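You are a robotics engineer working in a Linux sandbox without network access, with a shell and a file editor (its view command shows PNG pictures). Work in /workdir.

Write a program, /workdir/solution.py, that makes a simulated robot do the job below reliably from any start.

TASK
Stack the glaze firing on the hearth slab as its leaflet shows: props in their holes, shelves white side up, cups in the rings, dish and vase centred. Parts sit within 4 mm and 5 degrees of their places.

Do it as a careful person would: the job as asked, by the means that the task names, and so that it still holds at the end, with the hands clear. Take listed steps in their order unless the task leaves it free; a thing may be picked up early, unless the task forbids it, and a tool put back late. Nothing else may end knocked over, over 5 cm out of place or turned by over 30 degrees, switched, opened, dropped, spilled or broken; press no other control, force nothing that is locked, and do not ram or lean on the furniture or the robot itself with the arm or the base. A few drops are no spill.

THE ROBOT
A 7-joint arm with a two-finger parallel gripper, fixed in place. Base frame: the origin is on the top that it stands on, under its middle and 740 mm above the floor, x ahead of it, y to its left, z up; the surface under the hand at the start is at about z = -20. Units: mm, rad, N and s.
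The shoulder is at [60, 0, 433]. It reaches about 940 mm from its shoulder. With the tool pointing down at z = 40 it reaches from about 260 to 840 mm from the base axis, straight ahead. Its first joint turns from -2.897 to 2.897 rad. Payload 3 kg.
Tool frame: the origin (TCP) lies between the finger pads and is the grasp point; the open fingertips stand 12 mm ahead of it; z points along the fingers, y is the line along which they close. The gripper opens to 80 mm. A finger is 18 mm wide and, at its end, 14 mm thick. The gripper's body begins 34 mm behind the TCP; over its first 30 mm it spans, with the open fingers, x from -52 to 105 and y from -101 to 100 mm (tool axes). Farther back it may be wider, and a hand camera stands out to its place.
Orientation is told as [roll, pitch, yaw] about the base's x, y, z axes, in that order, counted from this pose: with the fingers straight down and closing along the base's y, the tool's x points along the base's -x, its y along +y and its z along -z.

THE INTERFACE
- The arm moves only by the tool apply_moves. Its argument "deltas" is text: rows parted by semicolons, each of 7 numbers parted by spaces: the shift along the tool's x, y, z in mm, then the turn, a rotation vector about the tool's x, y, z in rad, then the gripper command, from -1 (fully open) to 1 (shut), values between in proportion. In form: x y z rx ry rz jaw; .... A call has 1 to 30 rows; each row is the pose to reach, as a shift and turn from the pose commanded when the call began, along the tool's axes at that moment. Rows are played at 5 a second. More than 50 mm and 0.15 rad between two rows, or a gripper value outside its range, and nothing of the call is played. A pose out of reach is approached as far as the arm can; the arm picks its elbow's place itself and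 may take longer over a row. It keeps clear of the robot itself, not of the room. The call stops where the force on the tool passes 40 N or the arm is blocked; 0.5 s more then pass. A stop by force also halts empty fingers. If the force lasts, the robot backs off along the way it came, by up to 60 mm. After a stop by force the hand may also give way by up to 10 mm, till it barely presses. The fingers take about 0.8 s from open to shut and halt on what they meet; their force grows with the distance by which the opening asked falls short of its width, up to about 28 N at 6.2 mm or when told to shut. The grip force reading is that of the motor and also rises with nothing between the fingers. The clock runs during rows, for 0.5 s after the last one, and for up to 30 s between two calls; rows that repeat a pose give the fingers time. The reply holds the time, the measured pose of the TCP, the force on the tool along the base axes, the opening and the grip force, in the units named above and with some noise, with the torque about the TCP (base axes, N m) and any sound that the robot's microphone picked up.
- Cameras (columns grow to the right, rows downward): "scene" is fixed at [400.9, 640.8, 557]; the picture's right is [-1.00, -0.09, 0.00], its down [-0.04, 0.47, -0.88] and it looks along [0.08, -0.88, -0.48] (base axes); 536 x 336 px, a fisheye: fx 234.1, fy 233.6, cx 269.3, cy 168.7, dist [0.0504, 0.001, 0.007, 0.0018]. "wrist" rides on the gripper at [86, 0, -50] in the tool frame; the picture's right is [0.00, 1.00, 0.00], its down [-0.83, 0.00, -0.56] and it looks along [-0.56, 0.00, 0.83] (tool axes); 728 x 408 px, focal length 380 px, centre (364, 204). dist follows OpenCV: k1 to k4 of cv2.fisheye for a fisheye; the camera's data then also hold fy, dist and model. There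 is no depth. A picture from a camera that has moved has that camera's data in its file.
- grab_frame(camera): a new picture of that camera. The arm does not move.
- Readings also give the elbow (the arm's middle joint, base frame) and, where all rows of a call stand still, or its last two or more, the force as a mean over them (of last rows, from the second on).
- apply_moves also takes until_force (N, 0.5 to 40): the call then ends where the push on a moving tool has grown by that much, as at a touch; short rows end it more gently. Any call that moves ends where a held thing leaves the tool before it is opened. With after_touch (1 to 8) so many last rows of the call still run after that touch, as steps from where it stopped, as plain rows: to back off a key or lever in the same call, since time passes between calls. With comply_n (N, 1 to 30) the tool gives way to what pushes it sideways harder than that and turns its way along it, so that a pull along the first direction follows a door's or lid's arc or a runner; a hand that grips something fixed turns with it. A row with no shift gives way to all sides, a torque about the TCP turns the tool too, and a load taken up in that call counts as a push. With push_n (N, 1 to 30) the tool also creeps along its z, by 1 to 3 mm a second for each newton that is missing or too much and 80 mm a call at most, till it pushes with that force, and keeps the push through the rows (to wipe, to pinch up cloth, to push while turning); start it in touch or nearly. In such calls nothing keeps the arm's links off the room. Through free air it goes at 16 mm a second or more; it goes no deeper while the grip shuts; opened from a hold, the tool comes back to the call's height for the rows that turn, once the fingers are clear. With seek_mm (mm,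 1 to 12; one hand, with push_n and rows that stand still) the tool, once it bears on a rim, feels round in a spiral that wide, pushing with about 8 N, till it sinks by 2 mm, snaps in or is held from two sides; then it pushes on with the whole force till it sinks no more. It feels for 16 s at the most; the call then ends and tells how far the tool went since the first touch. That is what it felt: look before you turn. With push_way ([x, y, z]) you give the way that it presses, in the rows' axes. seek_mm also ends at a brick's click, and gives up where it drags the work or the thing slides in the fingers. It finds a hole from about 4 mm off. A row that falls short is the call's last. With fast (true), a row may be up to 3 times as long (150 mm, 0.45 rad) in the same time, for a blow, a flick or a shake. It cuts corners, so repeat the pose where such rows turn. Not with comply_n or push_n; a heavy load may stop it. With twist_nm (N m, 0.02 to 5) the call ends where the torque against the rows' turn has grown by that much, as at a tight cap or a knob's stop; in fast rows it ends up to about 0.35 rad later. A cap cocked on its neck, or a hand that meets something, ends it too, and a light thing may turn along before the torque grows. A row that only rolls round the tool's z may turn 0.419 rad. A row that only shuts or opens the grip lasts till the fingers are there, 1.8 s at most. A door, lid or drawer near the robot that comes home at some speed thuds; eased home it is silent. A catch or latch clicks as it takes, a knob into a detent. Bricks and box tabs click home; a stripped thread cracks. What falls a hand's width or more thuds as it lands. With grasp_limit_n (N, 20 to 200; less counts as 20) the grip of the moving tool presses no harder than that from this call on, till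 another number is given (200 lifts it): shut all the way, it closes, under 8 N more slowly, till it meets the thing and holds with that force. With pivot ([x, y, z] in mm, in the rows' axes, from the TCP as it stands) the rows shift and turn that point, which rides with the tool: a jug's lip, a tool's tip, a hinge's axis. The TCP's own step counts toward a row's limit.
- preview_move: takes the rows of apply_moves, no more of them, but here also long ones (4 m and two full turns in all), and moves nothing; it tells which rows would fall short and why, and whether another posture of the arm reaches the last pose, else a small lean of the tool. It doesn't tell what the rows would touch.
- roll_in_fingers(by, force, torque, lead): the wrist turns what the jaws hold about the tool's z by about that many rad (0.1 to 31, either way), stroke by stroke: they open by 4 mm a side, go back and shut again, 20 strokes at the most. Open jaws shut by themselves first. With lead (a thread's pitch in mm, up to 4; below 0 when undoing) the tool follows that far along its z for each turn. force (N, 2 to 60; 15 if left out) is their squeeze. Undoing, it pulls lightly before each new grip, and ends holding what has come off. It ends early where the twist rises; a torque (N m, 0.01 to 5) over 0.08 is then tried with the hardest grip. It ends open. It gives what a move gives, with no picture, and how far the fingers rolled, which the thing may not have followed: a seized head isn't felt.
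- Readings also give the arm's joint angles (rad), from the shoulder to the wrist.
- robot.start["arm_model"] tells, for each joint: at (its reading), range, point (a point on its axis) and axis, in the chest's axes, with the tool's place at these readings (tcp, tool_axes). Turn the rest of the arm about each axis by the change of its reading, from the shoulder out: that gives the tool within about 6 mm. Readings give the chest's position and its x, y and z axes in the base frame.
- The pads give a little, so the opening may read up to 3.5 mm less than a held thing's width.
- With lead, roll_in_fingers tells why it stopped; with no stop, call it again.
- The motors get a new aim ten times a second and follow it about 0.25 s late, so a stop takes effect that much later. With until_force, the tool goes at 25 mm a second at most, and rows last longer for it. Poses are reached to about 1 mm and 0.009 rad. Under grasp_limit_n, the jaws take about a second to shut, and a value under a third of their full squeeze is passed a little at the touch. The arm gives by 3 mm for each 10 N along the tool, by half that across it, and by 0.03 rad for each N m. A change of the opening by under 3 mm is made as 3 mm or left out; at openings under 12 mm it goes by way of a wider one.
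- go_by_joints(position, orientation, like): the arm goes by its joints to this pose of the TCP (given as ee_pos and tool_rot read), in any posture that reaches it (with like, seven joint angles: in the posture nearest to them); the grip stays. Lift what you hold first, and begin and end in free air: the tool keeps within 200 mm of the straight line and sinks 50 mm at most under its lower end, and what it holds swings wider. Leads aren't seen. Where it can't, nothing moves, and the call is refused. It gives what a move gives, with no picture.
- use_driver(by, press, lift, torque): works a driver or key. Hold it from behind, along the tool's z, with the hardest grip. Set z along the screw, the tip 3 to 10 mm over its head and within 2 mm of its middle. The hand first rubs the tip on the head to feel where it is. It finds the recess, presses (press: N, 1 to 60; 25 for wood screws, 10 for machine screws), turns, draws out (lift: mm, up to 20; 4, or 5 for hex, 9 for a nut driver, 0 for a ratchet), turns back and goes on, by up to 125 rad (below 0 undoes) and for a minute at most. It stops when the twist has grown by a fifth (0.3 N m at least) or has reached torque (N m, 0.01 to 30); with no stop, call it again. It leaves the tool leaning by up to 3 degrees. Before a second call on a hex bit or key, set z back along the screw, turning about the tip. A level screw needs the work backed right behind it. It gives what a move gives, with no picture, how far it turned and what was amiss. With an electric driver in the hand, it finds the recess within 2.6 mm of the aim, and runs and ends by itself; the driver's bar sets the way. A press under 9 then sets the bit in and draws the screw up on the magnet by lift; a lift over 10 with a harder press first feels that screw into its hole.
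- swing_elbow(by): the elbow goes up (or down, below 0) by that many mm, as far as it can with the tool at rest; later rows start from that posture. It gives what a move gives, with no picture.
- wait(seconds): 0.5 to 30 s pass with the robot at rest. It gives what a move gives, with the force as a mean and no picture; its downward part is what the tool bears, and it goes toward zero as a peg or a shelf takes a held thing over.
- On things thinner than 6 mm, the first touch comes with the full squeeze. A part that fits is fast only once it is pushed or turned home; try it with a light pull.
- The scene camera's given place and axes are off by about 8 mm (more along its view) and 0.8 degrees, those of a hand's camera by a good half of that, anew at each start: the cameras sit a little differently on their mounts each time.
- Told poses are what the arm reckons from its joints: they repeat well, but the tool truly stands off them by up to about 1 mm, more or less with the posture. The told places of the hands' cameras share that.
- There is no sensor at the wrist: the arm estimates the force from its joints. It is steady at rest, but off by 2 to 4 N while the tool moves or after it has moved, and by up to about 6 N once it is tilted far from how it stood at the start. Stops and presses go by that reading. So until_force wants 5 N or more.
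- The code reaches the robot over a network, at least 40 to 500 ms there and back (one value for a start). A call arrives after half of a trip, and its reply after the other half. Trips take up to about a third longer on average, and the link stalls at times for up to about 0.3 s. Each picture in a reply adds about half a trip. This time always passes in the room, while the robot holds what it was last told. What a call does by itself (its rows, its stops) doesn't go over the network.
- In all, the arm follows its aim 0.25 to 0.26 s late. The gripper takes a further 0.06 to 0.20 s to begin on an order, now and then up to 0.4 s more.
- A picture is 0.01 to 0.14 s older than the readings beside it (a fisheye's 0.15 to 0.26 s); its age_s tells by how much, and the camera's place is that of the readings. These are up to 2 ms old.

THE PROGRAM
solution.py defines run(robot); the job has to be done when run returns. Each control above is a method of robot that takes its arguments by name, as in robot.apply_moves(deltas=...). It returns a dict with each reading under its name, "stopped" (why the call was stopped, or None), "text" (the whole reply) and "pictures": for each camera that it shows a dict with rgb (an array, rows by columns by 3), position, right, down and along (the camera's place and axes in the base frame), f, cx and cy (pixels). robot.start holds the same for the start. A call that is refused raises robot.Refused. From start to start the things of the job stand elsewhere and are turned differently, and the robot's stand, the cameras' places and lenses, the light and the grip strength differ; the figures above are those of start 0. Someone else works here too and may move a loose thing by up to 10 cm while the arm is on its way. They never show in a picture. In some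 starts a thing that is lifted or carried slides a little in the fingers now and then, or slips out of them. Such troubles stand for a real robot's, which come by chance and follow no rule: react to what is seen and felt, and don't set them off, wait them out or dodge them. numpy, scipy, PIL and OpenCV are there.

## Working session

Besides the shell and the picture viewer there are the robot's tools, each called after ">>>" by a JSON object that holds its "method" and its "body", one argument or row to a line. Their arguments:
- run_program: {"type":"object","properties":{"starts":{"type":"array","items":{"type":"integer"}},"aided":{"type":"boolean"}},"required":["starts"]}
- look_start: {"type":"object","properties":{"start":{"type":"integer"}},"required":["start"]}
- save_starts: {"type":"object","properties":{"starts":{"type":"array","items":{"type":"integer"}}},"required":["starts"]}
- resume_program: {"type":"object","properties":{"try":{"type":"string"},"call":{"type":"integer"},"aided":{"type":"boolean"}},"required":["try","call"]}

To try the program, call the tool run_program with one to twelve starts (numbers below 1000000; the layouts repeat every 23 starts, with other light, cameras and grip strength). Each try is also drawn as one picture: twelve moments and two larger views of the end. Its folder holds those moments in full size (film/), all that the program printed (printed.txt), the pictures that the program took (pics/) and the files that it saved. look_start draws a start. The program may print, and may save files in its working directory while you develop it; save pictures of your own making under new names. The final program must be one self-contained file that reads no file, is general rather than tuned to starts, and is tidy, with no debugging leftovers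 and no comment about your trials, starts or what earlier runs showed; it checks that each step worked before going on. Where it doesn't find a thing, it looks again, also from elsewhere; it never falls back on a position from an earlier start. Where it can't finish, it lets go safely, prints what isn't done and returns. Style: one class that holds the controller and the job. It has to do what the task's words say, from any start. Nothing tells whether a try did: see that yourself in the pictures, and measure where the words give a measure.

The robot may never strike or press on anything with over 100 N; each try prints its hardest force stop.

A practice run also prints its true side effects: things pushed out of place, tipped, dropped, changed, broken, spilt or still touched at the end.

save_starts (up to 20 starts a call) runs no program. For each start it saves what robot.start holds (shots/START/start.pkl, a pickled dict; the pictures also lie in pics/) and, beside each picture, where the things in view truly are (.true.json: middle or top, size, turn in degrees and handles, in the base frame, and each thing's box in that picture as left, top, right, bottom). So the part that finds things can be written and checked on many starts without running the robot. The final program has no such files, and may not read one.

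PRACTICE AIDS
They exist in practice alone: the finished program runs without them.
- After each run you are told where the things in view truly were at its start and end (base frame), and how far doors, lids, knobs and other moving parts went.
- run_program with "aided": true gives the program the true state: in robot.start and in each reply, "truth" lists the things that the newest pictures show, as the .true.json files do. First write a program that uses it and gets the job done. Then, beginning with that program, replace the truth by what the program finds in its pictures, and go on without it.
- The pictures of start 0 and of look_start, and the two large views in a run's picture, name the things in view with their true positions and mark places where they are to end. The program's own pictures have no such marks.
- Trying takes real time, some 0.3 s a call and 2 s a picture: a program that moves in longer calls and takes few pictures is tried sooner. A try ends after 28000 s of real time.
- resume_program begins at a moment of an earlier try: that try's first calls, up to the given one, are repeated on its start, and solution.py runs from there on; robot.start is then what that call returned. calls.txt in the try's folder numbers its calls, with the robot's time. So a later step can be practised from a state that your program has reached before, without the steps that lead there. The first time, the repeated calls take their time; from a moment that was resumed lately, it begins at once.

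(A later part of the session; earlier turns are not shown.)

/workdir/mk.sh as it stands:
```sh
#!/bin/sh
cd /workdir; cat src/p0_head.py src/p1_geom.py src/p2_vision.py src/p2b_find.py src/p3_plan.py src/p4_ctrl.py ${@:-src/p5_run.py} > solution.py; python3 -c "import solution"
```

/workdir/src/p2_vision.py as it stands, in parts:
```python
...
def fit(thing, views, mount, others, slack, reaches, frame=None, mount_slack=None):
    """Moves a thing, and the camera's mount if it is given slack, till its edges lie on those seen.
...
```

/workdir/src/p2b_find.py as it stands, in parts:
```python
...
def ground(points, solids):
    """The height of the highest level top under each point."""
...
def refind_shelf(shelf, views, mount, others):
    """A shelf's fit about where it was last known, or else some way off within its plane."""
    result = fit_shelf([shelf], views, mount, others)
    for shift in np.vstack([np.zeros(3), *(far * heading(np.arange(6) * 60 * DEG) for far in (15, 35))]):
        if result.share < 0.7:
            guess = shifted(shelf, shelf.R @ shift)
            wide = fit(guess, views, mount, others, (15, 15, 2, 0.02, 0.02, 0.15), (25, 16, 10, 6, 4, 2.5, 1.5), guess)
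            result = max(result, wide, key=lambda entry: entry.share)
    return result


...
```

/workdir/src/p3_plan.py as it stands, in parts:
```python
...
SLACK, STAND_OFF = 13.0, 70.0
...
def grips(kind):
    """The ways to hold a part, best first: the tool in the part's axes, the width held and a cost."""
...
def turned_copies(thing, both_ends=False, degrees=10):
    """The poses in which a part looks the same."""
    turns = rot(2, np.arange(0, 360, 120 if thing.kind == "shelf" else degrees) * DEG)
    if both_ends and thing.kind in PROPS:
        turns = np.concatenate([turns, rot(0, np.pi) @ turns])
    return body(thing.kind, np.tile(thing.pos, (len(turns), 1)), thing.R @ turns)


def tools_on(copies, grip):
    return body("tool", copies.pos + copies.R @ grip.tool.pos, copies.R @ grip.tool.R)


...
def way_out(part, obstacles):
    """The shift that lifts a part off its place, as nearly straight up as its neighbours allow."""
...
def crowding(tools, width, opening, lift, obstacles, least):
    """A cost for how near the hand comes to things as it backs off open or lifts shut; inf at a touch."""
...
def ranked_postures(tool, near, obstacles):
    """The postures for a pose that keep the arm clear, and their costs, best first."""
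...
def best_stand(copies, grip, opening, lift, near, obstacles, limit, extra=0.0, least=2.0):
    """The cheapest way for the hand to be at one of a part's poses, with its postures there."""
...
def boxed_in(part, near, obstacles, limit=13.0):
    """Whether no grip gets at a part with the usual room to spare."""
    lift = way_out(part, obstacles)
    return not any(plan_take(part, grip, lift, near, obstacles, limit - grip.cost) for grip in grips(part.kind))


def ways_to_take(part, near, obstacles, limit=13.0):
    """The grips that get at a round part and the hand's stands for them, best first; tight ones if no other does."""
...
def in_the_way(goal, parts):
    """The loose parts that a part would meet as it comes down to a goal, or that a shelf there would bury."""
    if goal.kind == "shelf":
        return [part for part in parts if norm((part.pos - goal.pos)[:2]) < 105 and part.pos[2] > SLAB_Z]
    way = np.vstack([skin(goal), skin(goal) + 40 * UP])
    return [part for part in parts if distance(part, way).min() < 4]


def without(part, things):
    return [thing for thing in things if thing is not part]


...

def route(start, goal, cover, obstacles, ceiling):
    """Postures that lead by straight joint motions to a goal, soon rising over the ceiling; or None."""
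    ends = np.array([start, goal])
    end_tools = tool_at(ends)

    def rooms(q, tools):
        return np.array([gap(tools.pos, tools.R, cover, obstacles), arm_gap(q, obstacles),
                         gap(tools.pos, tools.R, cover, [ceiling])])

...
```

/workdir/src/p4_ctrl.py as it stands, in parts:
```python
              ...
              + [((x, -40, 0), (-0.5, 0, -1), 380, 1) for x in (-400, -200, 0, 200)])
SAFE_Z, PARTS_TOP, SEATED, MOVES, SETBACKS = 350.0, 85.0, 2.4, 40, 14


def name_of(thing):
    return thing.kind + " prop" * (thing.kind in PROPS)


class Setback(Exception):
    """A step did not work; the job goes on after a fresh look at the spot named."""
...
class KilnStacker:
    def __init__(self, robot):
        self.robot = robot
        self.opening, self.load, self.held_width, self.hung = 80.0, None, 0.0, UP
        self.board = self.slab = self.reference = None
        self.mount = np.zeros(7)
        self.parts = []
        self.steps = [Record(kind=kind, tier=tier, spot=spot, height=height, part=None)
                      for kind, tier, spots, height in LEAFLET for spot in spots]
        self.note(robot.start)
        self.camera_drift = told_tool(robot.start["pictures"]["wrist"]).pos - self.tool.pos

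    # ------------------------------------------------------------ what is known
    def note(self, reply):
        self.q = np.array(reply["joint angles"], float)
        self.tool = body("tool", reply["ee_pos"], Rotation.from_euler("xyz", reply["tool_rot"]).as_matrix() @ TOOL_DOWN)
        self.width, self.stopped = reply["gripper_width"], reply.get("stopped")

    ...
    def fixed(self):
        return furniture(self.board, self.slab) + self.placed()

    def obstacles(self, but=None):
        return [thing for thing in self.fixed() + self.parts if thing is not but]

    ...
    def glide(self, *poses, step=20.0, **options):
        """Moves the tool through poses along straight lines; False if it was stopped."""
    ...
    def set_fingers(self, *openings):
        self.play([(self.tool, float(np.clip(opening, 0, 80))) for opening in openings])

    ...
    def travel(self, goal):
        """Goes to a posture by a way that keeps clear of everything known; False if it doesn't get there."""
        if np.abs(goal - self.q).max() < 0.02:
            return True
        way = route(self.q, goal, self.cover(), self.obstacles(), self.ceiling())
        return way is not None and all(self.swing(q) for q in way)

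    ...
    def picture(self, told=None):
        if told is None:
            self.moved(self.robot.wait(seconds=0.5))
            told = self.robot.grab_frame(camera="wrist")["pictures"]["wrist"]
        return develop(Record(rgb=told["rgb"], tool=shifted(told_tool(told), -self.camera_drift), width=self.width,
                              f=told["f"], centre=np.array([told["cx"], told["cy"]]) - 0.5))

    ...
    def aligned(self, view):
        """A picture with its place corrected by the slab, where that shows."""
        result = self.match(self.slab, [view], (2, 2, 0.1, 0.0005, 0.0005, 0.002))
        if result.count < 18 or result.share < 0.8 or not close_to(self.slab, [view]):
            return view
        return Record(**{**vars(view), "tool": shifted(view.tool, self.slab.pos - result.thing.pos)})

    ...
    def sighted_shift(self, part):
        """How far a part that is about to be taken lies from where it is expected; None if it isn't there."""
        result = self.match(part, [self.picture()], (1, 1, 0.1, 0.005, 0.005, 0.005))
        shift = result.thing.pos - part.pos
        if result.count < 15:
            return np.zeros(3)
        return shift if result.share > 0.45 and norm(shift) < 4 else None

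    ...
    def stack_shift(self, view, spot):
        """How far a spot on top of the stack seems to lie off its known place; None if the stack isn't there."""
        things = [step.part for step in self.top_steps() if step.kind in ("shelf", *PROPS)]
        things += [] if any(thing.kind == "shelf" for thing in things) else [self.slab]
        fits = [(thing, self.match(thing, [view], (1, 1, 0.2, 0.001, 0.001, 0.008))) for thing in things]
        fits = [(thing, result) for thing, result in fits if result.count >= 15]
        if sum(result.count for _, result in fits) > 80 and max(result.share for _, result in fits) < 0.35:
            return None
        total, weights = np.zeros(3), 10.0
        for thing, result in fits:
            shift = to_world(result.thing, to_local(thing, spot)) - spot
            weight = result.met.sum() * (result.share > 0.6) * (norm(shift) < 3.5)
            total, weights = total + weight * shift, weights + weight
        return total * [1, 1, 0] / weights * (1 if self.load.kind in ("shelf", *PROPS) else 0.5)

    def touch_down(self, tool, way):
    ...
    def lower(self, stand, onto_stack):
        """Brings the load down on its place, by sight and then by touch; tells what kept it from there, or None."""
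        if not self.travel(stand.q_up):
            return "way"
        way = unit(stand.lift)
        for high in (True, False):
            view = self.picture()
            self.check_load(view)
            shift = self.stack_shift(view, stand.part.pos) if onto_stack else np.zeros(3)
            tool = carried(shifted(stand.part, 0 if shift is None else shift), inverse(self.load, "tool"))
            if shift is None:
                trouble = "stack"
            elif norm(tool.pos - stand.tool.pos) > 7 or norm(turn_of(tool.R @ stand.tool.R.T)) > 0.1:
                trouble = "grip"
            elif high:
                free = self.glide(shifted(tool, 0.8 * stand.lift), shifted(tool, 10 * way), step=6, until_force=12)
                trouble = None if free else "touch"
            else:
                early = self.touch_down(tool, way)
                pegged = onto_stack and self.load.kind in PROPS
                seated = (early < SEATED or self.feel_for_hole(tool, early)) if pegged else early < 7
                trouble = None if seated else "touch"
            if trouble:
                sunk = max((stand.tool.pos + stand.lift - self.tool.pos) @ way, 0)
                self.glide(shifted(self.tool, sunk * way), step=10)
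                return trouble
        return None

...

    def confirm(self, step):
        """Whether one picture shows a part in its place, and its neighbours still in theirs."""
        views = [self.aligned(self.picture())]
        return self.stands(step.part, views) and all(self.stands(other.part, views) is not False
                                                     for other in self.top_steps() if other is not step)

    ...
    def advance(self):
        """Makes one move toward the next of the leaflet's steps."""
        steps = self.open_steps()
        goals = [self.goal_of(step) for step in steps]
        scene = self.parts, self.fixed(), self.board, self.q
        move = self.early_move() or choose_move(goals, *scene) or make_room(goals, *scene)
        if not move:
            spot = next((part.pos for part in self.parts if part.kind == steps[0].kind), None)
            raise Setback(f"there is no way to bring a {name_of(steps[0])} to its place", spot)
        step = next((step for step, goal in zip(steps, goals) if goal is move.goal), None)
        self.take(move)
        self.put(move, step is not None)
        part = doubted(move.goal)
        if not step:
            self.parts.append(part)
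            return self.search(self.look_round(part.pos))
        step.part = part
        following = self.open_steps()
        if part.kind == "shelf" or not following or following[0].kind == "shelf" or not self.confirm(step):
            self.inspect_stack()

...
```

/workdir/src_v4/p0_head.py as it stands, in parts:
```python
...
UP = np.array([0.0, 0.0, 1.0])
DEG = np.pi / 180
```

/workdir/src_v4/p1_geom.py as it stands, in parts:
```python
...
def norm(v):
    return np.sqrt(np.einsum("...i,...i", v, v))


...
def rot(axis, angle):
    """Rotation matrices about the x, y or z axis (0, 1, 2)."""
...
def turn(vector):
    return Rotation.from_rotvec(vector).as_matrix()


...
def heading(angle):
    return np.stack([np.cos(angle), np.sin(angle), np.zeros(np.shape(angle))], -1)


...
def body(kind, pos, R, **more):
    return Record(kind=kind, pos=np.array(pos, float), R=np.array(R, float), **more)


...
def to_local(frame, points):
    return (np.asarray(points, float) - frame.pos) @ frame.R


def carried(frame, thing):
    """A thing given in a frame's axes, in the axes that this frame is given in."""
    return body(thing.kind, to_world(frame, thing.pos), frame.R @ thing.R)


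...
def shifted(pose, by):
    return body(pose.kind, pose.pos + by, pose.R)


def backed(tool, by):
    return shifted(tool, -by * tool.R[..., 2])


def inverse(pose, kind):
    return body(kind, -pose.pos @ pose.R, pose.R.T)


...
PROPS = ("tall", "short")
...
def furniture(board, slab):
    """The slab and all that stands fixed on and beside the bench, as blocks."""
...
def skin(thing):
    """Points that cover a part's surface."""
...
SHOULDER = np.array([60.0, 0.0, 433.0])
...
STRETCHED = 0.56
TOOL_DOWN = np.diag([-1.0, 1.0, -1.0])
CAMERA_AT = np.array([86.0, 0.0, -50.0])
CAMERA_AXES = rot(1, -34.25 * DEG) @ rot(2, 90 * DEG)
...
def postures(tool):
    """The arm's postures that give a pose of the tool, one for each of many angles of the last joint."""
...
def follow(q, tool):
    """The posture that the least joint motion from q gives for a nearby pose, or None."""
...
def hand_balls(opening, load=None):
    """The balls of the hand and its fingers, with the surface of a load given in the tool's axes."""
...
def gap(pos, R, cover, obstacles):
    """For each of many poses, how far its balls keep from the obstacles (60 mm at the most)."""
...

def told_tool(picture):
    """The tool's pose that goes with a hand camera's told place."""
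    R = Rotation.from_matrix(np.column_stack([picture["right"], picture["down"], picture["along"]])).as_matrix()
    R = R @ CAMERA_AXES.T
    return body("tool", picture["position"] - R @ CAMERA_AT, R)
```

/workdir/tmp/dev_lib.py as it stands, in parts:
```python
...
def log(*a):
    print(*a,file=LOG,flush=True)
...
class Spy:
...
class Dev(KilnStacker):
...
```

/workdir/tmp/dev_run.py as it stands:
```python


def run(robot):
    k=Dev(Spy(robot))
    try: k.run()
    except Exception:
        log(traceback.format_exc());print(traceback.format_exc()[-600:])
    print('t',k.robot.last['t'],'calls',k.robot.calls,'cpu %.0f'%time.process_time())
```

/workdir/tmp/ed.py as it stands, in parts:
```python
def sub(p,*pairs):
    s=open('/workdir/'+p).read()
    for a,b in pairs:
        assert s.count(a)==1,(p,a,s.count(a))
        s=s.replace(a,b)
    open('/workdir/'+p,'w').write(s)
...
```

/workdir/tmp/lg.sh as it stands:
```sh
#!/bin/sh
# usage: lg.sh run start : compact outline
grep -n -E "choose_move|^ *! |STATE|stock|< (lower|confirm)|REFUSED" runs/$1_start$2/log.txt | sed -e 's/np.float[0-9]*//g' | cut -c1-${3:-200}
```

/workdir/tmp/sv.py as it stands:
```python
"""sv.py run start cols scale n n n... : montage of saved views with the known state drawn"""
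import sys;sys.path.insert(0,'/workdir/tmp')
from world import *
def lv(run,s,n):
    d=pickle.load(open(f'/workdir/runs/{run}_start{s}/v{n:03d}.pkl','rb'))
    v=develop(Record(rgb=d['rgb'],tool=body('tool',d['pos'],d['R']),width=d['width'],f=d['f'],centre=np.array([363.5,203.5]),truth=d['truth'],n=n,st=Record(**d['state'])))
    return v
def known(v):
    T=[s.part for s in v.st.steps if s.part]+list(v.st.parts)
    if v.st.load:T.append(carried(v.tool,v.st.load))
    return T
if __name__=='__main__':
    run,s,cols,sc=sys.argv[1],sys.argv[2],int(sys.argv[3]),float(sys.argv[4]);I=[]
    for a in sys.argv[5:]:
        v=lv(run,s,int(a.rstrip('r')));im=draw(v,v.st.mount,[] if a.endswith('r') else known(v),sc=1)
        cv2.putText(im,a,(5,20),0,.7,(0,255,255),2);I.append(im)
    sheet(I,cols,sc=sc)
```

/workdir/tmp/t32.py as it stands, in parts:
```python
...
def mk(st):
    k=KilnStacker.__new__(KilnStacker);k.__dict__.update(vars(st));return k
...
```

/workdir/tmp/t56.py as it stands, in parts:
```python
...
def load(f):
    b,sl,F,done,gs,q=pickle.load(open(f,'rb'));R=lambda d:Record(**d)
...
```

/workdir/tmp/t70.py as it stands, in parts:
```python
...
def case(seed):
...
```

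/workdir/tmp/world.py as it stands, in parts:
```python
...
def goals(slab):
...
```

```bash
cd /workdir; export OMP_NUM_THREADS=1; cat > tmp/t72.py <<'E'
import sys;sys.path.insert(0,'/workdir/tmp')
from t32 import *
def nm(o): return getattr(o,'name',o.kind)
k=mk(Record(**pickle.load(open('runs/023_start96/state350.pkl','rb'))))
p=next(x for x in k.parts if x.kind=='short');b=k.board;obs=k.obstacles(p)
g=grips('short')[-1];lift=way_out(p,obs);print(g.cost,g.width,lift@b.R,len(ways_to_take(p,k.q,obs)))
T=tools_on(turned_copies(p,True,3),g)
for pos,R in zip(T.pos,T.R):
    z=b.R.T@R[:,2]
    if z[2]>-.8 or (b.R.T@R[:,0])[1]>0: continue
    t=body('t',pos,R);Q=postures(t);Q=Q[Q[:,3]>STRETCHED]
    hg=min((float(gap(pos,R,hand_balls(g.width+6),[o])),nm(o)) for o in obs)
    cr=crowding(body('t',pos[None],R[None]),g.width,g.width+6,lift,obs,.7)[0]
    q,c=ranked_postures(t,k.q,obs)
    print(z,'%.1f %s'%hg,'crowd %.1f'%cr,'flange %.0f'%norm(pos-207*R[:,2]-SHOULDER),len(Q),c[:1],q[:1],[follow(x,backed(t,70)) is not None for x in q[:12:4]])
E
python3 tmp/t72.py
```

```text
6.081651961475241 27.0 [-0.    0.02 55.  ] 0
[ 0.16 -0.54 -0.83] -30.8 shelf crowd inf flange 640 117 [] [] []
[ 0.16 -0.5  -0.85] -27.7 shelf crowd inf flange 647 84 [] [] []
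[ 0.16 -0.45 -0.88] -25.5 cup crowd inf flange 654 56 [] [] []
[ 0.17 -0.4  -0.9 ] -24.6 cup crowd inf flange 661 51 [] [] []
[ 0.17 -0.36 -0.92] -23.3 cup crowd inf flange 669 46 [1.83] [[ 0.47  1.12  0.22  1.61  0.46  0.12 -2.29]] [True, True, True]
[ 0.17 -0.31 -0.94] -27.3 cup crowd inf flange 678 40 [1.09] [[ 0.5   1.11  0.17  1.59  0.42  0.2  -2.21]] [True, True, True]
[ 0.17 -0.26 -0.95] -26.4 cup crowd inf flange 687 36 [0.54] [[ 0.52  1.11  0.14  1.56  0.36  0.27 -2.13]] [True, True, True]
[ 0.17 -0.21 -0.96] -25.1 cup crowd inf flange 696 35 [0.27] [[ 0.56  1.11  0.1   1.53  0.35  0.35 -2.09]] [True, True, True]
[ 0.17 -0.16 -0.97] -24.4 cup crowd inf flange 705 32 [0.22] [[ 0.55  1.12  0.1   1.49  0.27  0.42 -2.01]] [True, True, True]
[ 0.17 -0.11 -0.98] -20.0 cup crowd inf flange 715 31 [0.2] [[ 0.49  1.13  0.15  1.45  0.11  0.5  -1.89]] [True, True, True]
[-0.18  0.05 -0.98] -20.1 shelf crowd inf flange 739 25 [0.6] [[ 0.77  1.18 -0.14  1.33 -0.08  0.68  1.58]] [True, True, True]
[-0.18  0.   -0.98] -19.1 shelf crowd inf flange 728 26 [0.61] [[ 0.78  1.16 -0.15  1.39 -0.07  0.59  1.58]] [True, True, True]
[-0.18 -0.05 -0.98] -20.6 shelf crowd inf flange 718 27 [0.61] [[ 0.8   1.14 -0.17  1.44 -0.05  0.51  1.58]] [True, True, True]
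[-0.18 -0.1  -0.98] -19.3 shelf crowd inf flange 708 27 [0.61] [[ 0.81  1.13 -0.18  1.49 -0.03  0.42  1.58]] [True, True, True]
[-0.18 -0.15 -0.97] -21.3 cup crowd inf flange 697 28 [0.62] [[ 0.84  1.13 -0.21  1.53  0.05  0.33  1.54]] [True, True, True]
[-0.18 -0.2  -0.96] -22.9 cup crowd inf flange 688 29 [0.62] [[ 0.91  1.14 -0.27  1.56  0.24  0.26  1.42]] [True, True, True]
[-0.18 -0.25 -0.95] -26.7 cup crowd inf flange 678 30 [0.62] [[ 0.98  1.16 -0.32  1.58  0.47  0.2   1.25]] [True, True, True]
[-0.18 -0.3  -0.94] -29.0 cup crowd inf flange 669 33 [0.67] [[ 0.99  1.17 -0.31  1.59  0.57  0.13  1.17]] [True, True, True]
[-0.18 -0.35 -0.92] -26.3 cup crowd inf flange 661 33 [0.8] [[ 1.18  1.27 -0.51  1.53  1.19  0.21  0.77]] [True, True, True]
[-0.18 -0.4  -0.9 ] -24.9 shelf crowd inf flange 653 38 [0.88] [[ 1.25  1.31 -0.57  1.51  1.44  0.22  0.61]] [True, True, True]
[-0.18 -0.44 -0.88] -26.1 shelf crowd inf flange 645 75 [0.79] [[ 1.09  1.24 -0.36  1.5   1.41  0.05  0.49]] [True, True, True]
[-0.18 -0.49 -0.85] -29.9 cup crowd inf flange 638 117 [0.53] [[ 0.88  1.21 -0.08  1.45  1.43 -0.15  0.25]] [True, True, True]
[-0.18 -0.53 -0.83] -33.4 cup crowd inf flange 632 150 [0.57] [[ 0.91  1.25 -0.16  1.29  2.12 -0.12 -0.4 ]] [True, True, True]
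```

```bash
cd /workdir; export OMP_NUM_THREADS=1; sed -i "s/g=grips('short')\[-1\]/g=next(g for g in grips('short') if g.width>40)/; s/if z\[2\]>-.8 or (b.R.T@R\[:,0\])\[1\]>0: continue/if z[2]>-.8 or z[1]<0: continue/" tmp/t72.py; python3 tmp/t72.py | cut -c1-170
```

```text
6.0 45.0 [-0.    0.02 55.  ] 0
[-0.    0.05 -1.  ] -25.6 shelf crowd inf flange 739 26 [0.26] [[ 0.68  1.15 -0.05  1.33  0.06  0.71 -0.16]] [True, True, True]
[-0.    0.1  -0.99] -21.0 shelf crowd inf flange 751 24 [0.27] [[ 0.7   1.18 -0.07  1.26  0.07  0.81 -0.16]] [True, True, True]
[-0.    0.16 -0.99] -16.6 shelf crowd inf flange 762 21 [0.27] [[ 0.66  1.21 -0.02  1.18 -0.01  0.91 -0.12]] [True, True, True]
[ 0.    0.21 -0.98] -12.5 shelf crowd inf flange 774 19 [0.28] [[ 0.66  1.26 -0.03  1.08 -0.    1.01 -0.12]] [True, True, True]
[ 0.    0.26 -0.97] -8.7 shelf crowd inf flange 786 17 [0.3] [[ 0.67  1.32 -0.04  0.96  0.    1.12 -0.12]] [True, True, True]
[ 0.    0.31 -0.95] -5.2 shelf crowd inf flange 797 13 [0.51] [[ 0.67  1.4  -0.05  0.8   0.01  1.26 -0.12]] [True, True, True]
[ 0.    0.36 -0.93] -1.9 shelf crowd inf flange 809 0 [] [] []
[ 0.    0.41 -0.91] 1.0 shelf crowd 3.7 flange 821 0 [] [] []
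[ 0.    0.45 -0.89] 3.7 shelf crowd 2.0 flange 832 0 [] [] []
[ 0.01  0.5  -0.87] 6.0 shelf crowd 0.9 flange 844 0 [] [] []
[ 0.01  0.54 -0.84] 8.0 shelf crowd 0.3 flange 855 0 [] [] []
[ 0.01  0.59 -0.81] 10.4 shelf crowd 0.0 flange 866 0 [] [] []
[ 0.01  0.59 -0.81] 14.8 board crowd 0.0 flange 866 0 [] [] []
[ 0.01  0.54 -0.84] 15.4 board crowd 0.0 flange 855 0 [] [] []
[ 0.01  0.5  -0.87] 14.8 shelf crowd 0.0 flange 844 0 [] [] []
[ 0.    0.45 -0.89] 11.0 shelf crowd 0.0 flange 832 0 [] [] []
[ 0.    0.41 -0.91] 7.2 shelf crowd 0.5 flange 821 0 [] [] []
[ 0.    0.36 -0.93] 3.5 shelf crowd 2.1 flange 809 0 [] [] []
[ 0.    0.31 -0.95] -0.3 shelf crowd inf flange 797 13 [0.63] [[ 0.62  1.4   0.07  0.8  -0.12  1.26 -3.22]] [True, True, True]
[ 0.    0.26 -0.97] -4.0 shelf crowd inf flange 786 16 [0.42] [[ 0.62  1.32  0.06  0.96 -0.1   1.13 -3.22]] [True, True, True]
[ 0.    0.21 -0.98] -7.6 shelf crowd inf flange 774 17 [0.41] [[ 0.61  1.26  0.05  1.08 -0.1   1.01 -3.22]] [True, True, True]
[-0.    0.16 -0.99] -10.8 shelf crowd inf flange 762 18 [0.4] [[ 0.56  1.22  0.13  1.17 -0.18  0.92 -3.18]] [True, True, True]
[-0.    0.1  -0.99] -11.5 shelf crowd inf flange 751 19 [0.4] [[ 0.55  1.18  0.12  1.26 -0.18  0.82 -3.18]] [True, True, True]
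[-0.    0.05 -1.  ] -9.8 shelf crowd inf flange 739 20 [0.4] [[ 0.55  1.15  0.11  1.33 -0.17  0.72 -3.18]] [True, True, True]
```

```bash
cd /workdir; rm -rf src_v5; cp -r src src_v5; cat tmp/ed.py; python3 - <<'E'
import sys;sys.path.insert(0,'tmp')
from ed import *
sub('src/p1_geom.py',('''def told_tool(picture):
    """The tool's pose that goes with a hand camera's told place."""
    R = Rotation.from_matrix(np.column_stack([picture["right"], picture["down"], picture["along"]])).as_matrix()
    R = R @ CAMERA_AXES.T
    return body("tool", picture["position"] - R @ CAMERA_AT, R)
''','''def told_axes(picture):
    """The tool's axes that go with those of a hand camera's picture."""
    axes = np.column_stack([picture["right"], picture["down"], picture["along"]])
    return Rotation.from_matrix(axes @ CAMERA_AXES.T).as_matrix()
'''))
sub('src/p4_ctrl.py',('''        self.camera_drift = told_tool(robot.start["pictures"]["wrist"]).pos - self.tool.pos
''',''),
('tool=shifted(told_tool(told), -self.camera_drift), width','tool=body("tool", self.tool.pos, told_axes(told)), width'),
('''        return total * [1, 1, 0] / weights * (1 if self.load.kind in ("shelf", *PROPS) else 0.5)
''','''        return total * [1, 1, 0] / weights
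'''),
('''            tool = carried(shifted(stand.part, 0 if shift is None else shift), inverse(self.load, "tool"))
''','''            tool = carried(shifted(stand.part, 0 if shift is None else FOLLOWED * shift), inverse(self.load, "tool"))
'''),
('''SAFE_Z, PARTS_TOP, SEATED, MOVES, SETBACKS = 350.0, 85.0, 2.4, 40, 14
''','''SAFE_Z, PARTS_TOP, SEATED, MOVES, SETBACKS = 350.0, 85.0, 2.4, 40, 14
FOLLOWED = 0.6  # the share of the stack's offset that a part follows, so that the pegs' play does not add up
'''),
('''    def confirm(self, step):''','''    def push(self, stroke):
        """Shoves a part out of a place where no grip gets at it."""
        self.set_fingers(stroke.opening)
        if self.travel(stroke.q_back) and self.sighted_shift(stroke.part) is not None:
            if self.glide(backed(stroke.tool, STAND_OFF - 10), stroke.tool, step=6, until_force=10):
                self.glide(shifted(stroke.tool, stroke.lift), step=4, until_force=7)
                self.glide(stroke.tool, step=8)
            self.glide(backed(stroke.tool, STAND_OFF))
        raise Setback(f"the {name_of(stroke.part)} had to be pushed out", stroke.part.pos + stroke.lift)

    def confirm(self, step):'''),
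('''        if not move:
            spot = next(''','''        if not move:
            stroke = choose_push(goals, self.parts, self.fixed(), self.q)
            if stroke:
                self.push(stroke)
            spot = next('''))
sub('src/p3_plan.py',('''def route(start, goal''','''def plan_push(part, near, obstacles):
    """A stroke of one open finger that shoves a part over its floor to where a grip gets at it, or None."""
    random, count, points, strokes = np.random.default_rng(0), 1500, skin(part), []
    R = turn(random.normal(0, 0.4, (count, 3)) * [1, 1, 0]) @ rot(2, random.uniform(0, 7, count)) @ TOOL_DOWN
    fingertips = 12 * R[..., 2] + random.choice([-47, 47], (count, 1)) * R[..., 1]
    hand = Record(tool=body("tool", np.zeros(3), np.eye(3)), width=80)
    bearings = np.arctan2(part.R[1, 2], part.R[0, 2]) + np.arange(0, 360, 30 if part.R[2, 2] > 0.9 else 90) * DEG
    for way, length in itertools.product(heading(bearings), (35, 70)):
        path = np.outer(np.linspace(0, length, 6), way)
        room = gap(path + 5 * UP, np.eye(3), np.pad(points, ((0, 0), (0, 1))), obstacles)
        if room.min() < min(room[0] - 0.5, 2) or np.ptp(ground(part.pos + path, obstacles)) > 1:
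            continue
        behind = part.pos - (((part.pos - points) @ way).max() + 16) * way
        pos = np.r_[behind[:2], points[:, 2].min() + 8] - fingertips
        free = gap(pos, R, hand_balls(80), [part]) > 3
        stroke = best_stand(body("tool", pos[free], R[free]), hand, 80, (length + 8) * way, near, obstacles, 10)
        if stroke:
            rolls = part.R[2, 2] < 0.9 and abs(way @ part.R[:, 2]) < 0.1
            strokes.append((stroke.cost + 0.02 * length + 3 * rolls, stroke, shifted(part, path[-1])))
    for _, stroke, end in sorted(strokes, key=lambda entry: entry[0]):
        if not boxed_in(end, near, obstacles):
            return Record(**{**vars(stroke), "part": part})
    return None


def choose_push(goals, parts, fixed, near):
    """A stroke that frees a boxed-in part which is wanted for the goals or blocks them, or None."""
    for part in parts:
        obstacles = fixed + without(part, parts)
        matters = part.kind == goals[0].kind or any(in_the_way(goal, [part]) for goal in goals)
        stroke = matters and part.kind != "shelf" and boxed_in(part, near, obstacles) and plan_push(part, near, obstacles)
        if stroke:
            return stroke
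    return None


def route(start, goal'''))
E
./mk.sh tmp/dev_lib.py tmp/dev_run.py; rm -f log.txt
cat > tmp/t73.py <<'E'
import sys;sys.path.insert(0,'/workdir/tmp')
from t70 import *
def show(b,p,s):
    if not s: return 'NO PUSH'
    return 'push %s by %s cost %.1f z%s y%s'%(to_local(b,s.tool.pos).round(),(s.lift@b.R).round(),s.cost,s.tool.R[:,2]@b.R,s.tool.R[:,1]@b.R)
for seed in sys.argv[1:]:
    t=time.time()
    if seed=='96':
        st=Record(**pickle.load(open('runs/023_start96/state350.pkl','rb')));b=st.board;F=st.parts;fx=furniture(b,st.slab)+[s.part for s in st.steps if s.part];p=F[-1];G=[p]
    else: s,b,sl,p,F,fx,G=case(int(seed))
    print(seed,p.kind,to_local(b,p.pos).round(),show(b,p,choose_push(G,F,fx,q0)),'%.0fs'%(time.time()-t),flush=True)
E
export OMP_NUM_THREADS=1; python3 tmp/t73.py 96 993 1003 1338 2055 2409 2645 2826 2877 3015 3210 3305 3406 3435 624 1282
```

```text
def sub(p,*pairs):
    s=open('/workdir/'+p).read()
    for a,b in pairs:
        assert s.count(a)==1,(p,a,s.count(a))
        s=s.replace(a,b)
    open('/workdir/'+p,'w').write(s)
def between(p,a,b,new):
    s=open('/workdir/'+p).read();i=s.index(a);j=s.index(b,i)
    open('/workdir/'+p,'w').write(s[:i]+new+s[j:])
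96 short [   7. -124.    6.] push [  13. -148.   22.] by [-78.   1.  -0.] cost 1.6 z[-0.35  0.22 -0.91] y[-0.86 -0.45  0.23] 3s
993 tall [215.  51.   6.] NO PUSH 2s
1003 tall [377.  31.   6.] NO PUSH 1s
1338 short [194.  34.   6.] NO PUSH 2s
2055 short [190.  23.   6.] push [262. -28.  17.] by [-34.  26.   0.] cost 1.7 z[ 0.27  0.24 -0.93] y[-0.88  0.46 -0.13] 2s
2409 tall [331.  75.  31.] NO PUSH 2s
2645 short [218.  18.   6.] NO PUSH 1s
2826 short [280.  72.  18.] NO PUSH 1s
2877 tall [236.  65.   6.] NO PUSH 1s
3015 tall [191. 123.   5.] NO PUSH 3s
3210 short [199.  33.   6.] NO PUSH 1s
3305 short [120.  38.   6.] NO PUSH 2s
3406 tall [194. 111.   6.] NO PUSH 2s
3435 tall [396.  51.   5.] NO PUSH 2s
624 tall [442. -66.  -7.] NO PUSH 1s
1282 short [ 396. -176.   -6.] NO PUSH 1s
```

```bash
cd /workdir; cat > tmp/t74.py <<'E'
import sys;sys.path.insert(0,'/workdir/tmp')
from t70 import *
def nm(o): return getattr(o,'name',o.kind)
for seed in sys.argv[1:]:
    s,b,sl,part,F,fx,G=case(int(seed));obstacles=fx+without(part,F);near=q0
    print(seed,part.kind,to_local(b,part.pos).round(),part.R[:,2]@b.R,[(o.kind,to_local(b,o.pos).round()[:2].tolist()) for o in F if o is not part and norm(o.pos-part.pos)<170])
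    random, count, points = np.random.default_rng(0), 3000, skin(part)
    R = turn(random.normal(0, 0.5, (count, 3)) * [1, 1, 0]) @ rot(2, random.uniform(0, 7, count)) @ TOOL_DOWN
    side=random.choice([-1, 1], (count, 1))
    bearings = np.arctan2(part.R[1, 2], part.R[0, 2]) + np.arange(0, 360, 45) * DEG
    for way, length in itertools.product(heading(bearings), (35, 70)):
        path = np.outer(np.linspace(0, length, 6), way)
        room = gap(path + 5 * UP, np.eye(3), np.pad(points, ((0, 0), (0, 1))), obstacles)
        if room.min() < min(room[0] - 0.5, 2) or np.ptp(ground(part.pos + path, obstacles)) > 1: continue
        o=[]
        for op in (80,40,0):
            hand = Record(tool=body("tool", np.zeros(3), np.eye(3)), width=op)
            fingertips = 12 * R[..., 2] + side*(op/2+7) * R[..., 1]
            behind = part.pos - (((part.pos - points) @ way).max() + 16) * way
            pos = np.r_[behind[:2], points[:, 2].min() + 8] - fingertips
            free = gap(pos, R, hand_balls(op), [part]) > 3
            st = best_stand(body("tool", pos[free], R[free]), hand, op, (length + 8) * way, near, obstacles, 12)
            o.append('%.1f'%st.cost if st else '-')
        print('   ',(way@b.R).round(1)[:2],length,o,'boxed' if boxed_in(shifted(part,path[-1]),near,obstacles) else 'free')
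E
export OMP_NUM_THREADS=1; python3 tmp/t74.py 3305 1338 3210 3015 1003 3435
```

```text
3305 short [120.  38.   6.] [-0.17  0.99  0.  ] []
    [ 0.2 -1. ] 35 ['4.2', '-', '-'] boxed
    [ 0.2 -1. ] 70 ['-', '-', '-'] free
    [ 0.8 -0.6] 35 ['-', '-', '-'] boxed
    [ 0.8 -0.6] 70 ['-', '-', '-'] free
    [1.  0.2] 35 ['-', '-', '-'] boxed
    [1.  0.2] 70 ['-', '-', '-'] free
    [0.6 0.8] 35 ['-', '-', '-'] free
    [0.6 0.8] 70 ['-', '-', '-'] free
1338 short [194.  34.   6.] [0.53 0.85 0.  ] [('shelf', [285.0, 48.0])]
    [0.5 0.8] 35 ['2.9', '-', '-'] boxed
    [-0.2  1. ] 35 ['3.4', '-', '-'] boxed
    [-0.2  1. ] 70 ['-', '-', '-'] free
    [-0.8  0.5] 35 ['-', '-', '-'] free
    [-0.8  0.5] 70 ['-', '-', '-'] boxed
    [-1.  -0.2] 35 ['-', '-', '-'] free
    [-1.  -0.2] 70 ['-', '-', '-'] boxed
    [-0.5 -0.8] 35 ['-', '-', '-'] free
    [-0.5 -0.8] 70 ['-', '-', '-'] boxed
    [ 0.2 -1. ] 35 ['-', '-', '-'] free
3210 short [199.  33.   6.] [ 0.85 -0.53  0.  ] [('shelf', [285.0, 48.0])]
    [-0.2  1. ] 35 ['2.9', '-', '-'] boxed
    [-0.2  1. ] 70 ['-', '-', '-'] free
    [-0.8  0.5] 35 ['-', '-', '-'] free
    [-0.8  0.5] 70 ['-', '-', '-'] free
    [-1.  -0.2] 35 ['-', '-', '-'] boxed
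    [-1.  -0.2] 70 ['-', '-', '-'] boxed
    [-0.5 -0.8] 35 ['-', '-', '-'] boxed
    [ 0.2 -1. ] 35 ['-', '-', '-'] free
3015 tall [191. 123.   5.] [ 0. -1.  0.] [('short', [31.0, 135.0]), ('shelf', [285.0, 48.0]), ('shelf', [285.0, 133.0])]
    [ 0. -1.] 35 ['-', '-', '-'] free
    [ 0. -1.] 70 ['-', '-', '-'] boxed
    [0. 1.] 35 ['-', '-', '-'] boxed
    [-0.7  0.7] 35 ['-', '-', '-'] boxed
    [-1.  0.] 35 ['-', '-', '-'] free
    [-1.  0.] 70 ['-', '-', '-'] free
    [-0.7 -0.7] 35 ['-', '-', '-'] free
    [-0.7 -0.7] 70 ['-', '-', '-'] free
1003 tall [377.  31.   6.] [0.53 0.85 0.  ] [('shelf', [285.0, 48.0]), ('shelf', [285.0, 133.0])]
    [0.5 0.9] 35 ['3.6', '-', '-'] boxed
3435 tall [396.  51.   5.] [-1.    0.05  0.  ] [('shelf', [285.0, 48.0]), ('shelf', [285.0, 133.0])]
    [-0.1 -1. ] 35 ['-', '-', '-'] free
    [-0.1 -1. ] 70 ['-', '-', '-'] free
    [0.1 1. ] 35 ['-', '-', '-'] free
    [0.1 1. ] 70 ['-', '-', '-'] free
    [-0.7  0.7] 35 ['4.3', '-', '-'] free
```

```bash
cd /workdir; ls tmp/dev_*; cat tmp/dev_res*.py 2>/dev/null | head -40; grep -n "" runs/023_start96/calls.txt | sed -n '346,354p' | cut -c1-160; grep -n -E "STATE|! take" runs/023_start96/log.txt | sed -n '8,14p'
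```

```text
tmp/dev_drop.py
tmp/dev_end.py
tmp/dev_lib.py
tmp/dev_run.py
346:346 587.8 s wait
347:347 588.1 s grab_frame
348:348 591.3 s go_by_joints
349:349 592.5 s wait
350:350 592.8 s grab_frame
351:351 605.4 s go_by_joints
352:352 606.6 s wait
353:353 606.9 s grab_frame
354:354 610.2 s go_by_joints
542:STATE 247 cpu 285
625:STATE 281 cpu 290
680:STATE 307 cpu 294
736:STATE 333 cpu 298
747: ! take Setback('the short prop is not where it was')
775:STATE 350 cpu 304
804:STATE 359 cpu 314
```

```bash
cd /workdir; python3 - <<'E'
import sys;sys.path.insert(0,'tmp')
from ed import *
sub('src/p3_plan.py',("np.arange(0, 360, 30 if part.R[2, 2] > 0.9 else 90) * DEG\n    for way, length in itertools.product(heading(bearings), (35, 70)):","np.arange(8) * 45 * DEG\n    for way, length in itertools.product(heading(bearings), (20, 35, 70)):"),
("""            rolls = part.R[2, 2] < 0.9 and abs(way @ part.R[:, 2]) < 0.1
            strokes.append((stroke.cost + 0.02 * length + 3 * rolls, stroke, shifted(part, path[-1])))
""","""            rolling = abs(np.cross(way, part.R[:, 2])[2])
            strokes.append((stroke.cost + 0.02 * length + 3 * rolling, stroke, shifted(part, path[-1])))
"""))
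E
./mk.sh tmp/dev_lib.py tmp/dev_run.py; rm -f log.txt
cat > tmp/t75.py <<'E'
import sys;sys.path.insert(0,'/workdir/tmp')
from t32 import *
for ns in ((92,93,94),(103,104,105),(96,97,98)):
    V=[lv('023','75',n) for n in ns];k=mk(V[-1].st);V=[k.aligned(v) for v in V]
    sh=body('shelf',[396.57,466.66,147],k.slab.R);others=[o for o in k.obstacles() if not(o.kind=='shelf' and o.pos[2]>130)]
    for nm,g in (('ideal',sh),('off',shifted(sh,[8,-5,0])),('far',shifted(sh,[20,25,0]))):
        r=refind_shelf(g,V,k.mount,others);print(ns,nm,r.thing.pos,r.thing.R[:,2],'%.2f'%r.share)
    r=fit(sh,V,k.mount,others,(4,4,.2,.002,.002,.03),(7,4,2.5,1.5),sh);print('   plane',r.thing.pos,'%.2f'%r.share)
E
export OMP_NUM_THREADS=1; python3 tmp/t75.py;  python3 tmp/t73.py 96 1338 3210 3305 3435
```

```text
(92, 93, 94) ideal [400.03 466.63 145.5 ] [ 0.03 -0.    1.  ] 0.71
(92, 93, 94) off [400.12 466.56 147.1 ] [-0.  0.  1.] 0.95
(92, 93, 94) far [400.12 466.56 147.1 ] [-0.  0.  1.] 0.95
   plane [400.14 466.55 147.07] 0.94
(103, 104, 105) ideal [400.09 466.34 145.51] [0.03 0.   1.  ] 0.70
(103, 104, 105) off [400.15 466.26 147.14] [-0.  0.  1.] 0.94
(103, 104, 105) far [400.15 466.26 147.13] [-0.  0.  1.] 0.94
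   plane [400.19 466.26 147.1 ] 0.94
(96, 97, 98) ideal [400.11 466.55 147.02] [0. 0. 1.] 0.87
(96, 97, 98) off [400.12 466.55 147.05] [-0.  0.  1.] 0.92
(96, 97, 98) far [400.12 466.55 147.05] [-0.  0.  1.] 0.92
   plane [400.12 466.55 147.03] 0.92
96 short [   7. -124.    6.] push [  13. -148.   22.] by [-78.   1.  -0.] cost 1.6 z[-0.35  0.22 -0.91] y[-0.86 -0.45  0.23] 8s
1338 short [194.  34.   6.] push [167. 116.  17.] by [  6. -27.   0.] cost 2.1 z[ 0.38  0.25 -0.89] y[ 0.3  -0.94 -0.14] 7s
3210 short [199.  33.   6.] push [223.  94.  28.] by [  6. -27.   0.] cost 5.8 z[ 0.51 -0.39 -0.76] y[-0.85 -0.34 -0.4 ] 6s
3305 short [120.  38.   6.] NO PUSH 6s
3435 tall [396.  51.   5.] push [441. -29.  21.] by [-19.  21.   0.] cost 4.5 z[ 0.02 -0.21 -0.98] y[ 0.25 -0.95  0.21] 3s
```

```bash
cd /workdir; python3 - <<'E'
import sys;sys.path.insert(0,'tmp')
from ed import *
sub('src/p2b_find.py',("        if result.share < 0.7:\n            guess = shifted(shelf","        if result.share < (0.7 if shift.any() else 0.88):\n            guess = shifted(shelf"))
E
cat > tmp/dev_res.py <<'E'


def run(robot):
    k=Dev(Spy(robot))
    st=pickle.load(open(open('/workdir/tmp/resume.txt').read().strip(),'rb'))
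    k.__dict__.update({a:b for a,b in st.items() if a not in('n','k')});k.note(robot.start)
    k.find_slab=lambda:None;k.calibrate=lambda:None;s=k.search
    k.search=lambda v:s(v) if v is not None else None
    try: k.run()
    except Exception:
        log(traceback.format_exc());print(traceback.format_exc()[-600:])
    print('t',k.robot.last['t'],'calls',k.robot.calls,'cpu %.0f'%time.process_time())
E
echo /workdir/runs/023_start96/state350.pkl > tmp/resume.txt
./mk.sh tmp/dev_lib.py tmp/dev_res.py; rm -f log.txt; export OMP_NUM_THREADS=1; python3 tmp/t75.py | grep ideal
```

```text
(92, 93, 94) ideal [400.12 466.56 147.1 ] [-0.  0.  1.] 0.94
(103, 104, 105) ideal [400.15 466.26 147.13] [-0.  0.  1.] 0.94
(96, 97, 98) ideal [400.12 466.55 147.05] [-0.  0.  1.] 0.92
```

>>> {"method": "resume_program", "body": {
  "try": "023_start96",
  "call": 350,
  "aided": true
}}

```text
start 96: the program ran to its end; ended at 593 s after 0 calls; force stops 0; side effects: none; picture: runs/025_start96/film.png
truly, at the start (base frame, mm): tall kiln prop middle [586.0, 552.0, -7.0], turned 73.0 degrees; tall kiln prop middle [418.0, 392.0, 31.0], turned -118.0 degrees; tall kiln prop middle [333.0, 541.0, 31.0], turned -169.0 degrees; glazed sake cup middle [718.0, 175.0, 12.0], turned -140.0 degrees; glazed sake cup middle [808.0, 233.0, 12.0], turned -51.0 degrees; glazed sake cup middle [622.0, 114.0, 12.0], turned -47.0 degrees; kiln shelf middle [302.0, 493.0, 71.0], turned 141.0 degrees; short kiln prop middle [669.0, 404.0, 19.0], turned 0.0 degrees; short kiln prop middle [562.0, 479.0, 19.0], turned 72.0 degrees; short kiln prop middle [458.0, 435.0, 19.0], turned 108.0 degrees; glazed salt dish middle [822.0, 47.0, 7.0], turned -78.0 degrees; kiln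 shelf middle [242.0, 432.0, 71.0], turned 141.0 degrees; glazed posy vase middle [735.0, 275.0, 33.0], turned 53.0 degrees; leaflet middle [181.0, 280.0, 113.0], turned 135.0 degrees; kiln board middle [537.0, 325.0, 1.0], turned 135.0 degrees; hearth slab middle [534.0, 322.0, 5.0], turned 135.0 degrees
truly, at the end (base frame, mm): tall kiln prop middle [493.0, 279.0, 52.0], turned -62.0 degrees; tall kiln prop middle [521.0, 387.0, 52.0], turned 166.0 degrees; glazed sake cup middle [494.0, 337.0, 37.0], turned 18.0 degrees; kiln shelf middle [302.0, 492.0, 71.0], turned 141.0 degrees; short kiln prop middle [599.0, 308.0, 120.0], turned -5.0 degrees; short kiln prop middle [620.0, 418.0, 6.0], turned 44.0 degrees; short kiln prop middle [493.0, 280.0, 120.0], turned 94.0 degrees; glazed salt dish middle [822.0, 47.0, 7.0], turned -78.0 degrees; kiln shelf middle [538.0, 324.0, 92.0], turned -104.0 degrees; glazed posy vase middle [735.0, 275.0, 33.0], turned 53.0 degrees; hearth slab middle [534.0, 322.0, 5.0], turned 135.0 degrees; kiln board middle [537.0, 325.0, 1.0], turned 135.0 degrees
truly, parts that move: eyelet press lever turns from 0 (shut) to 75 (open) degrees: -0 at the start, -0 to -0 on the way, -0 at the end
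Traceback (most recent call last):
  File "solution.py", line 1975, in run
    try: k.run()
         ~~~~~^^
  File "solution.py", line 1874, in run
    self.stack()
    ~~~~~~~~~~^^
  File "solution.py", line 1864, in stack
    self.advance()
    ~~~~~~~~~~~~^^
  File "solution.py", line 1932, in advance
    pickle.dump(s.state(),open('state%d.pkl'%s.robot.calls,'wb'));log('STATE',s.robot.calls,'cpu %.0f'%time.process_time())
    ~~~~~~~~~~~^^^^^^^^^^^^^^^^^^^^^^^^^^^^^^^^^^^^^^^^^^^^^^^^^^
AttributeError: Can't get local object 'run.<locals>.<lambda>'

t 592.8 calls 0 cpu 2
```

```bash
cd /workdir; cat > tmp/dev_res.py <<'E'


class Resumed(Dev):
    def find_slab(s): pass
    def calibrate(s): pass
    def search(s,v):
        if v is not None: Dev.search(s,v)
def run(robot):
    k=Resumed(Spy(robot))
    st=pickle.load(open(open('/workdir/tmp/resume.txt').read().strip(),'rb'))
    k.__dict__.update({a:b for a,b in st.items() if a not in('n','k')});k.note(robot.start)
    try: k.run()
    except Exception:
        log(traceback.format_exc());print(traceback.format_exc()[-600:])
    print('t',k.robot.last['t'],'calls',k.robot.calls,'cpu %.0f'%time.process_time())
E
./mk.sh tmp/dev_lib.py tmp/dev_res.py; rm -f log.txt
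```

```text
(no output)
```

>>> {"method": "resume_program", "body": {
  "try": "023_start96",
  "call": 350,
  "aided": true
}}

```text
start 96: the program ran to its end; ended at 893 s after 145 calls; force stops 0; side effects: none; picture: runs/026_start96/film.png
truly, at the start (base frame, mm): tall kiln prop middle [586.0, 552.0, -7.0], turned 73.0 degrees; tall kiln prop middle [418.0, 392.0, 31.0], turned -118.0 degrees; tall kiln prop middle [333.0, 541.0, 31.0], turned -169.0 degrees; glazed sake cup middle [718.0, 175.0, 12.0], turned -140.0 degrees; glazed sake cup middle [808.0, 233.0, 12.0], turned -51.0 degrees; glazed sake cup middle [622.0, 114.0, 12.0], turned -47.0 degrees; kiln shelf middle [302.0, 493.0, 71.0], turned 141.0 degrees; short kiln prop middle [669.0, 404.0, 19.0], turned 0.0 degrees; short kiln prop middle [562.0, 479.0, 19.0], turned 72.0 degrees; short kiln prop middle [458.0, 435.0, 19.0], turned 108.0 degrees; glazed salt dish middle [822.0, 47.0, 7.0], turned -78.0 degrees; kiln shelf middle [242.0, 432.0, 71.0], turned 141.0 degrees; glazed posy vase middle [735.0, 275.0, 33.0], turned 53.0 degrees; leaflet middle [181.0, 280.0, 113.0], turned 135.0 degrees; kiln board middle [537.0, 325.0, 1.0], turned 135.0 degrees; hearth slab middle [534.0, 322.0, 5.0], turned 135.0 degrees
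truly, at the end (base frame, mm): tall kiln prop middle [493.0, 279.0, 52.0], turned -62.0 degrees; tall kiln prop middle [521.0, 387.0, 52.0], turned 166.0 degrees; glazed sake cup middle [494.0, 337.0, 37.0], turned 18.0 degrees; kiln shelf middle [537.0, 326.0, 147.0], turned 135.0 degrees; short kiln prop middle [599.0, 308.0, 120.0], turned -5.0 degrees; short kiln prop middle [521.0, 387.0, 120.0], turned -31.0 degrees; short kiln prop middle [493.0, 280.0, 120.0], turned 94.0 degrees; kiln shelf middle [538.0, 324.0, 92.0], turned -105.0 degrees; glazed posy vase middle [538.0, 324.0, 193.0], turned 68.0 degrees; hearth slab middle [534.0, 322.0, 5.0], turned 135.0 degrees; kiln board middle [537.0, 325.0, 1.0], turned 135.0 degrees
Looking again: the short prop had to be pushed out.
The firing is stacked.
t 892.4 calls 145 cpu 158
```

```bash
cd /workdir; sed -n 1,62p runs/026_start96/log.txt | cut -c1-170 | grep -v -E "wait|pic v|match"; tmp/lg.sh 026 96 150 | tail -12
```

```text
STATE 0 cpu 1
    . choose_move None 1.7s
    . make_room None 10.4s
      #1 t618.9 moves1 [603.7 434.6 239.4] w79.9 F [ 0.  -0.9 -0.3]   
      #2 t622.6 joints [627.2 468.   84.6] w79.9 F [ 0.1 -0.7  1.4]  dq0.03 
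> sighted_shift short[620.7 417.8   5.6][-0.7   0.72 -0.  ]
< sighted_shift [-0.   -0.17 -0.  ]
      #5 t627.8 moves12 [633.1 439.4  21.8] w79.9 F [-0.1 -1.4  1.1]   
      #6 t632.5 moves20 [688.4 383.6  20.8] w79.9 F [-0.8 -0.2  2.2]   
      #7 t635.2 moves10 [633.9 439.   22. ] w79.9 F [ 0.  -0.2  1.5]   
      #8 t636.8 moves4 [627.2 468.5  84.8] w79.9 F [-0.7 -1.5  0.5]   
> rise
      #9 t642.3 moves7 [626.8 468.9 205. ] w79.9 F [ 0.9 -2.9  1.1]   
> look_round [675.04 361.85   5.62] 320
      #10 t645.8 joints [589.7 409.  221.1] w79.9 F [ 0.6 -1.   1.9]  dq0.07 
      #13 t649.5 joints [592.5 394.5 205.7] w79.9 F [-0.1 -0.7  1.7]  dq0.02 
      #14 t652.0 joints [601.7 276.  215. ] w79.9 F [-1.4  1.7  0.2]  dq0.02 
      #15 t653.1 joints [588.2 270.6 204.8] w79.9 F [-0.7 -1.2  0.1]  dq0.03 
      #18 t658.1 joints [660.5 256.3 221. ] w79.9 F [-1.7 -0.4  0.9]  dq0.01 
< look_round [v1 v2 v3]
> search [v1 v2 v3]
   stock slab slab[538.  325.1  17. ][0. 0. 1.] placed [('tall', '[-0.3  0.9  0. ]t0'), ('tall', '[ 0.8 -0.4  0. ]t0'), ('tall', '[ 0.5 -0.   0. ]t0'), ('cup', '[-0.4  0.
      shelf[302.3 492.7  71.6][0.7  0.7  0.17] s0.90 True [0.3 0.7 0.6]t80
      dish[823.1  47.    7. ][0. 0. 1.] s0.95 True [ 1.1 -0.   0. ]t0
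      vase[735.3 274.9  33. ][0. 0. 1.] s0.81 True [ 0.3 -0.1  0. ]t0
      short[677.1 384.    4.8][-0.79  0.61  0.  ] s0.77 True [ 0.1 -0.  -0.2]t90
STATE 20 cpu 37
    . choose_move move short[677.1 384.    4.8][-0.79  0.61  0.  ] -> short[521.5 387.  119.5][0. 0. 1.] cost 8.1 lean 60 93.9s
> take move short[677.1 384.    4.8][-0.79  0.61  0.  ] -> short[521.5 387.  119.5][0. 0. 1.] cost 8.1 lean 60
      #21 t691.0 moves1 [660.5 256.5 221. ] w40.0 F [-1.8 -0.7  0.9]   
      #22 t692.4 joints [689.  250.3 203.4] w40.0 F [-0.9  1.4  1.7]  dq0.02 
      #23 t695.2 joints [768.9 340.3 175.9] w40.0 F [-0.9 -2.8  0.5]  dq0.02 
      #24 t696.5 joints [710.8 353.6  70.7] w40.0 F [-1.1 -0.5  0.3]  dq0.00 
 > sighted_shift short[677.1 384.    4.8][-0.79  0.61  0.  ]
 < sighted_shift [-0.38  0.43  0.01]
      #27 t701.7 moves13 [684.1 378.4  11.5] w40.0 F [-1.9 -0.7  0.7]   
 > sighted_shift short[677.1 384.    4.8][-0.79  0.61  0.  ]
 < sighted_shift [-0.4   0.72  0.04]
      #30 t704.6 moves1 [683.8 378.5  11.1] w25.9 F [-1.9 -0.6  0.9]   
44:STATE 20 cpu 37
45:    . choose_move move short[677.1 384.    4.8][-0.79  0.61  0.  ] -> short[521.5 387.  119.5][0. 0. 1.] cost 8.1 lean 60 93.9s
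104:< confirm True
105:STATE 46 cpu 133
106:    . choose_move move dish[823.1  47.    7. ][0. 0. 1.] -> dish[538.  325.1 112. ][0. 0. 1.] cost 1.3 lean 0 9.6s
182:   stock slab slab[538.  325.1  17. ][0. 0. 1.] placed [('tall', '[-0.3  0.9  0. ]t0'), ('tall', '?'), ('tall', '[ 0.5 -0.   0. ]t0'), ('cup', '[-
185:STATE 80 cpu 146
186:    . choose_move move shelf[302.3 492.7  71.6][0.7  0.7  0.17] -> shelf[538.  325.1 147. ][0. 0. 1.] cost 2.0 lean 90 1.1s
258:   stock slab slab[538.  325.1  17. ][0. 0. 1.] placed [('tall', '[-0.3  0.9  0. ]t0'), ('tall', '?'), ('tall', '[ 0.5 -0.   0. ]t0'), ('cup', '[-
260:STATE 114 cpu 153
261:    . choose_move move vase[735.3 274.9  33. ][0. 0. 1.] -> vase[538.  325.1 193. ][0. 0. 1.] cost 0.5 lean 0 2.9s
325:   stock slab slab[538.  325.1  17. ][0. 0. 1.] placed [('tall', '[-0.3  0.9  0. ]t0'), ('tall', '?'), ('tall', '[ 0.5 -0.   0. ]t0'), ('cup', '[-
```

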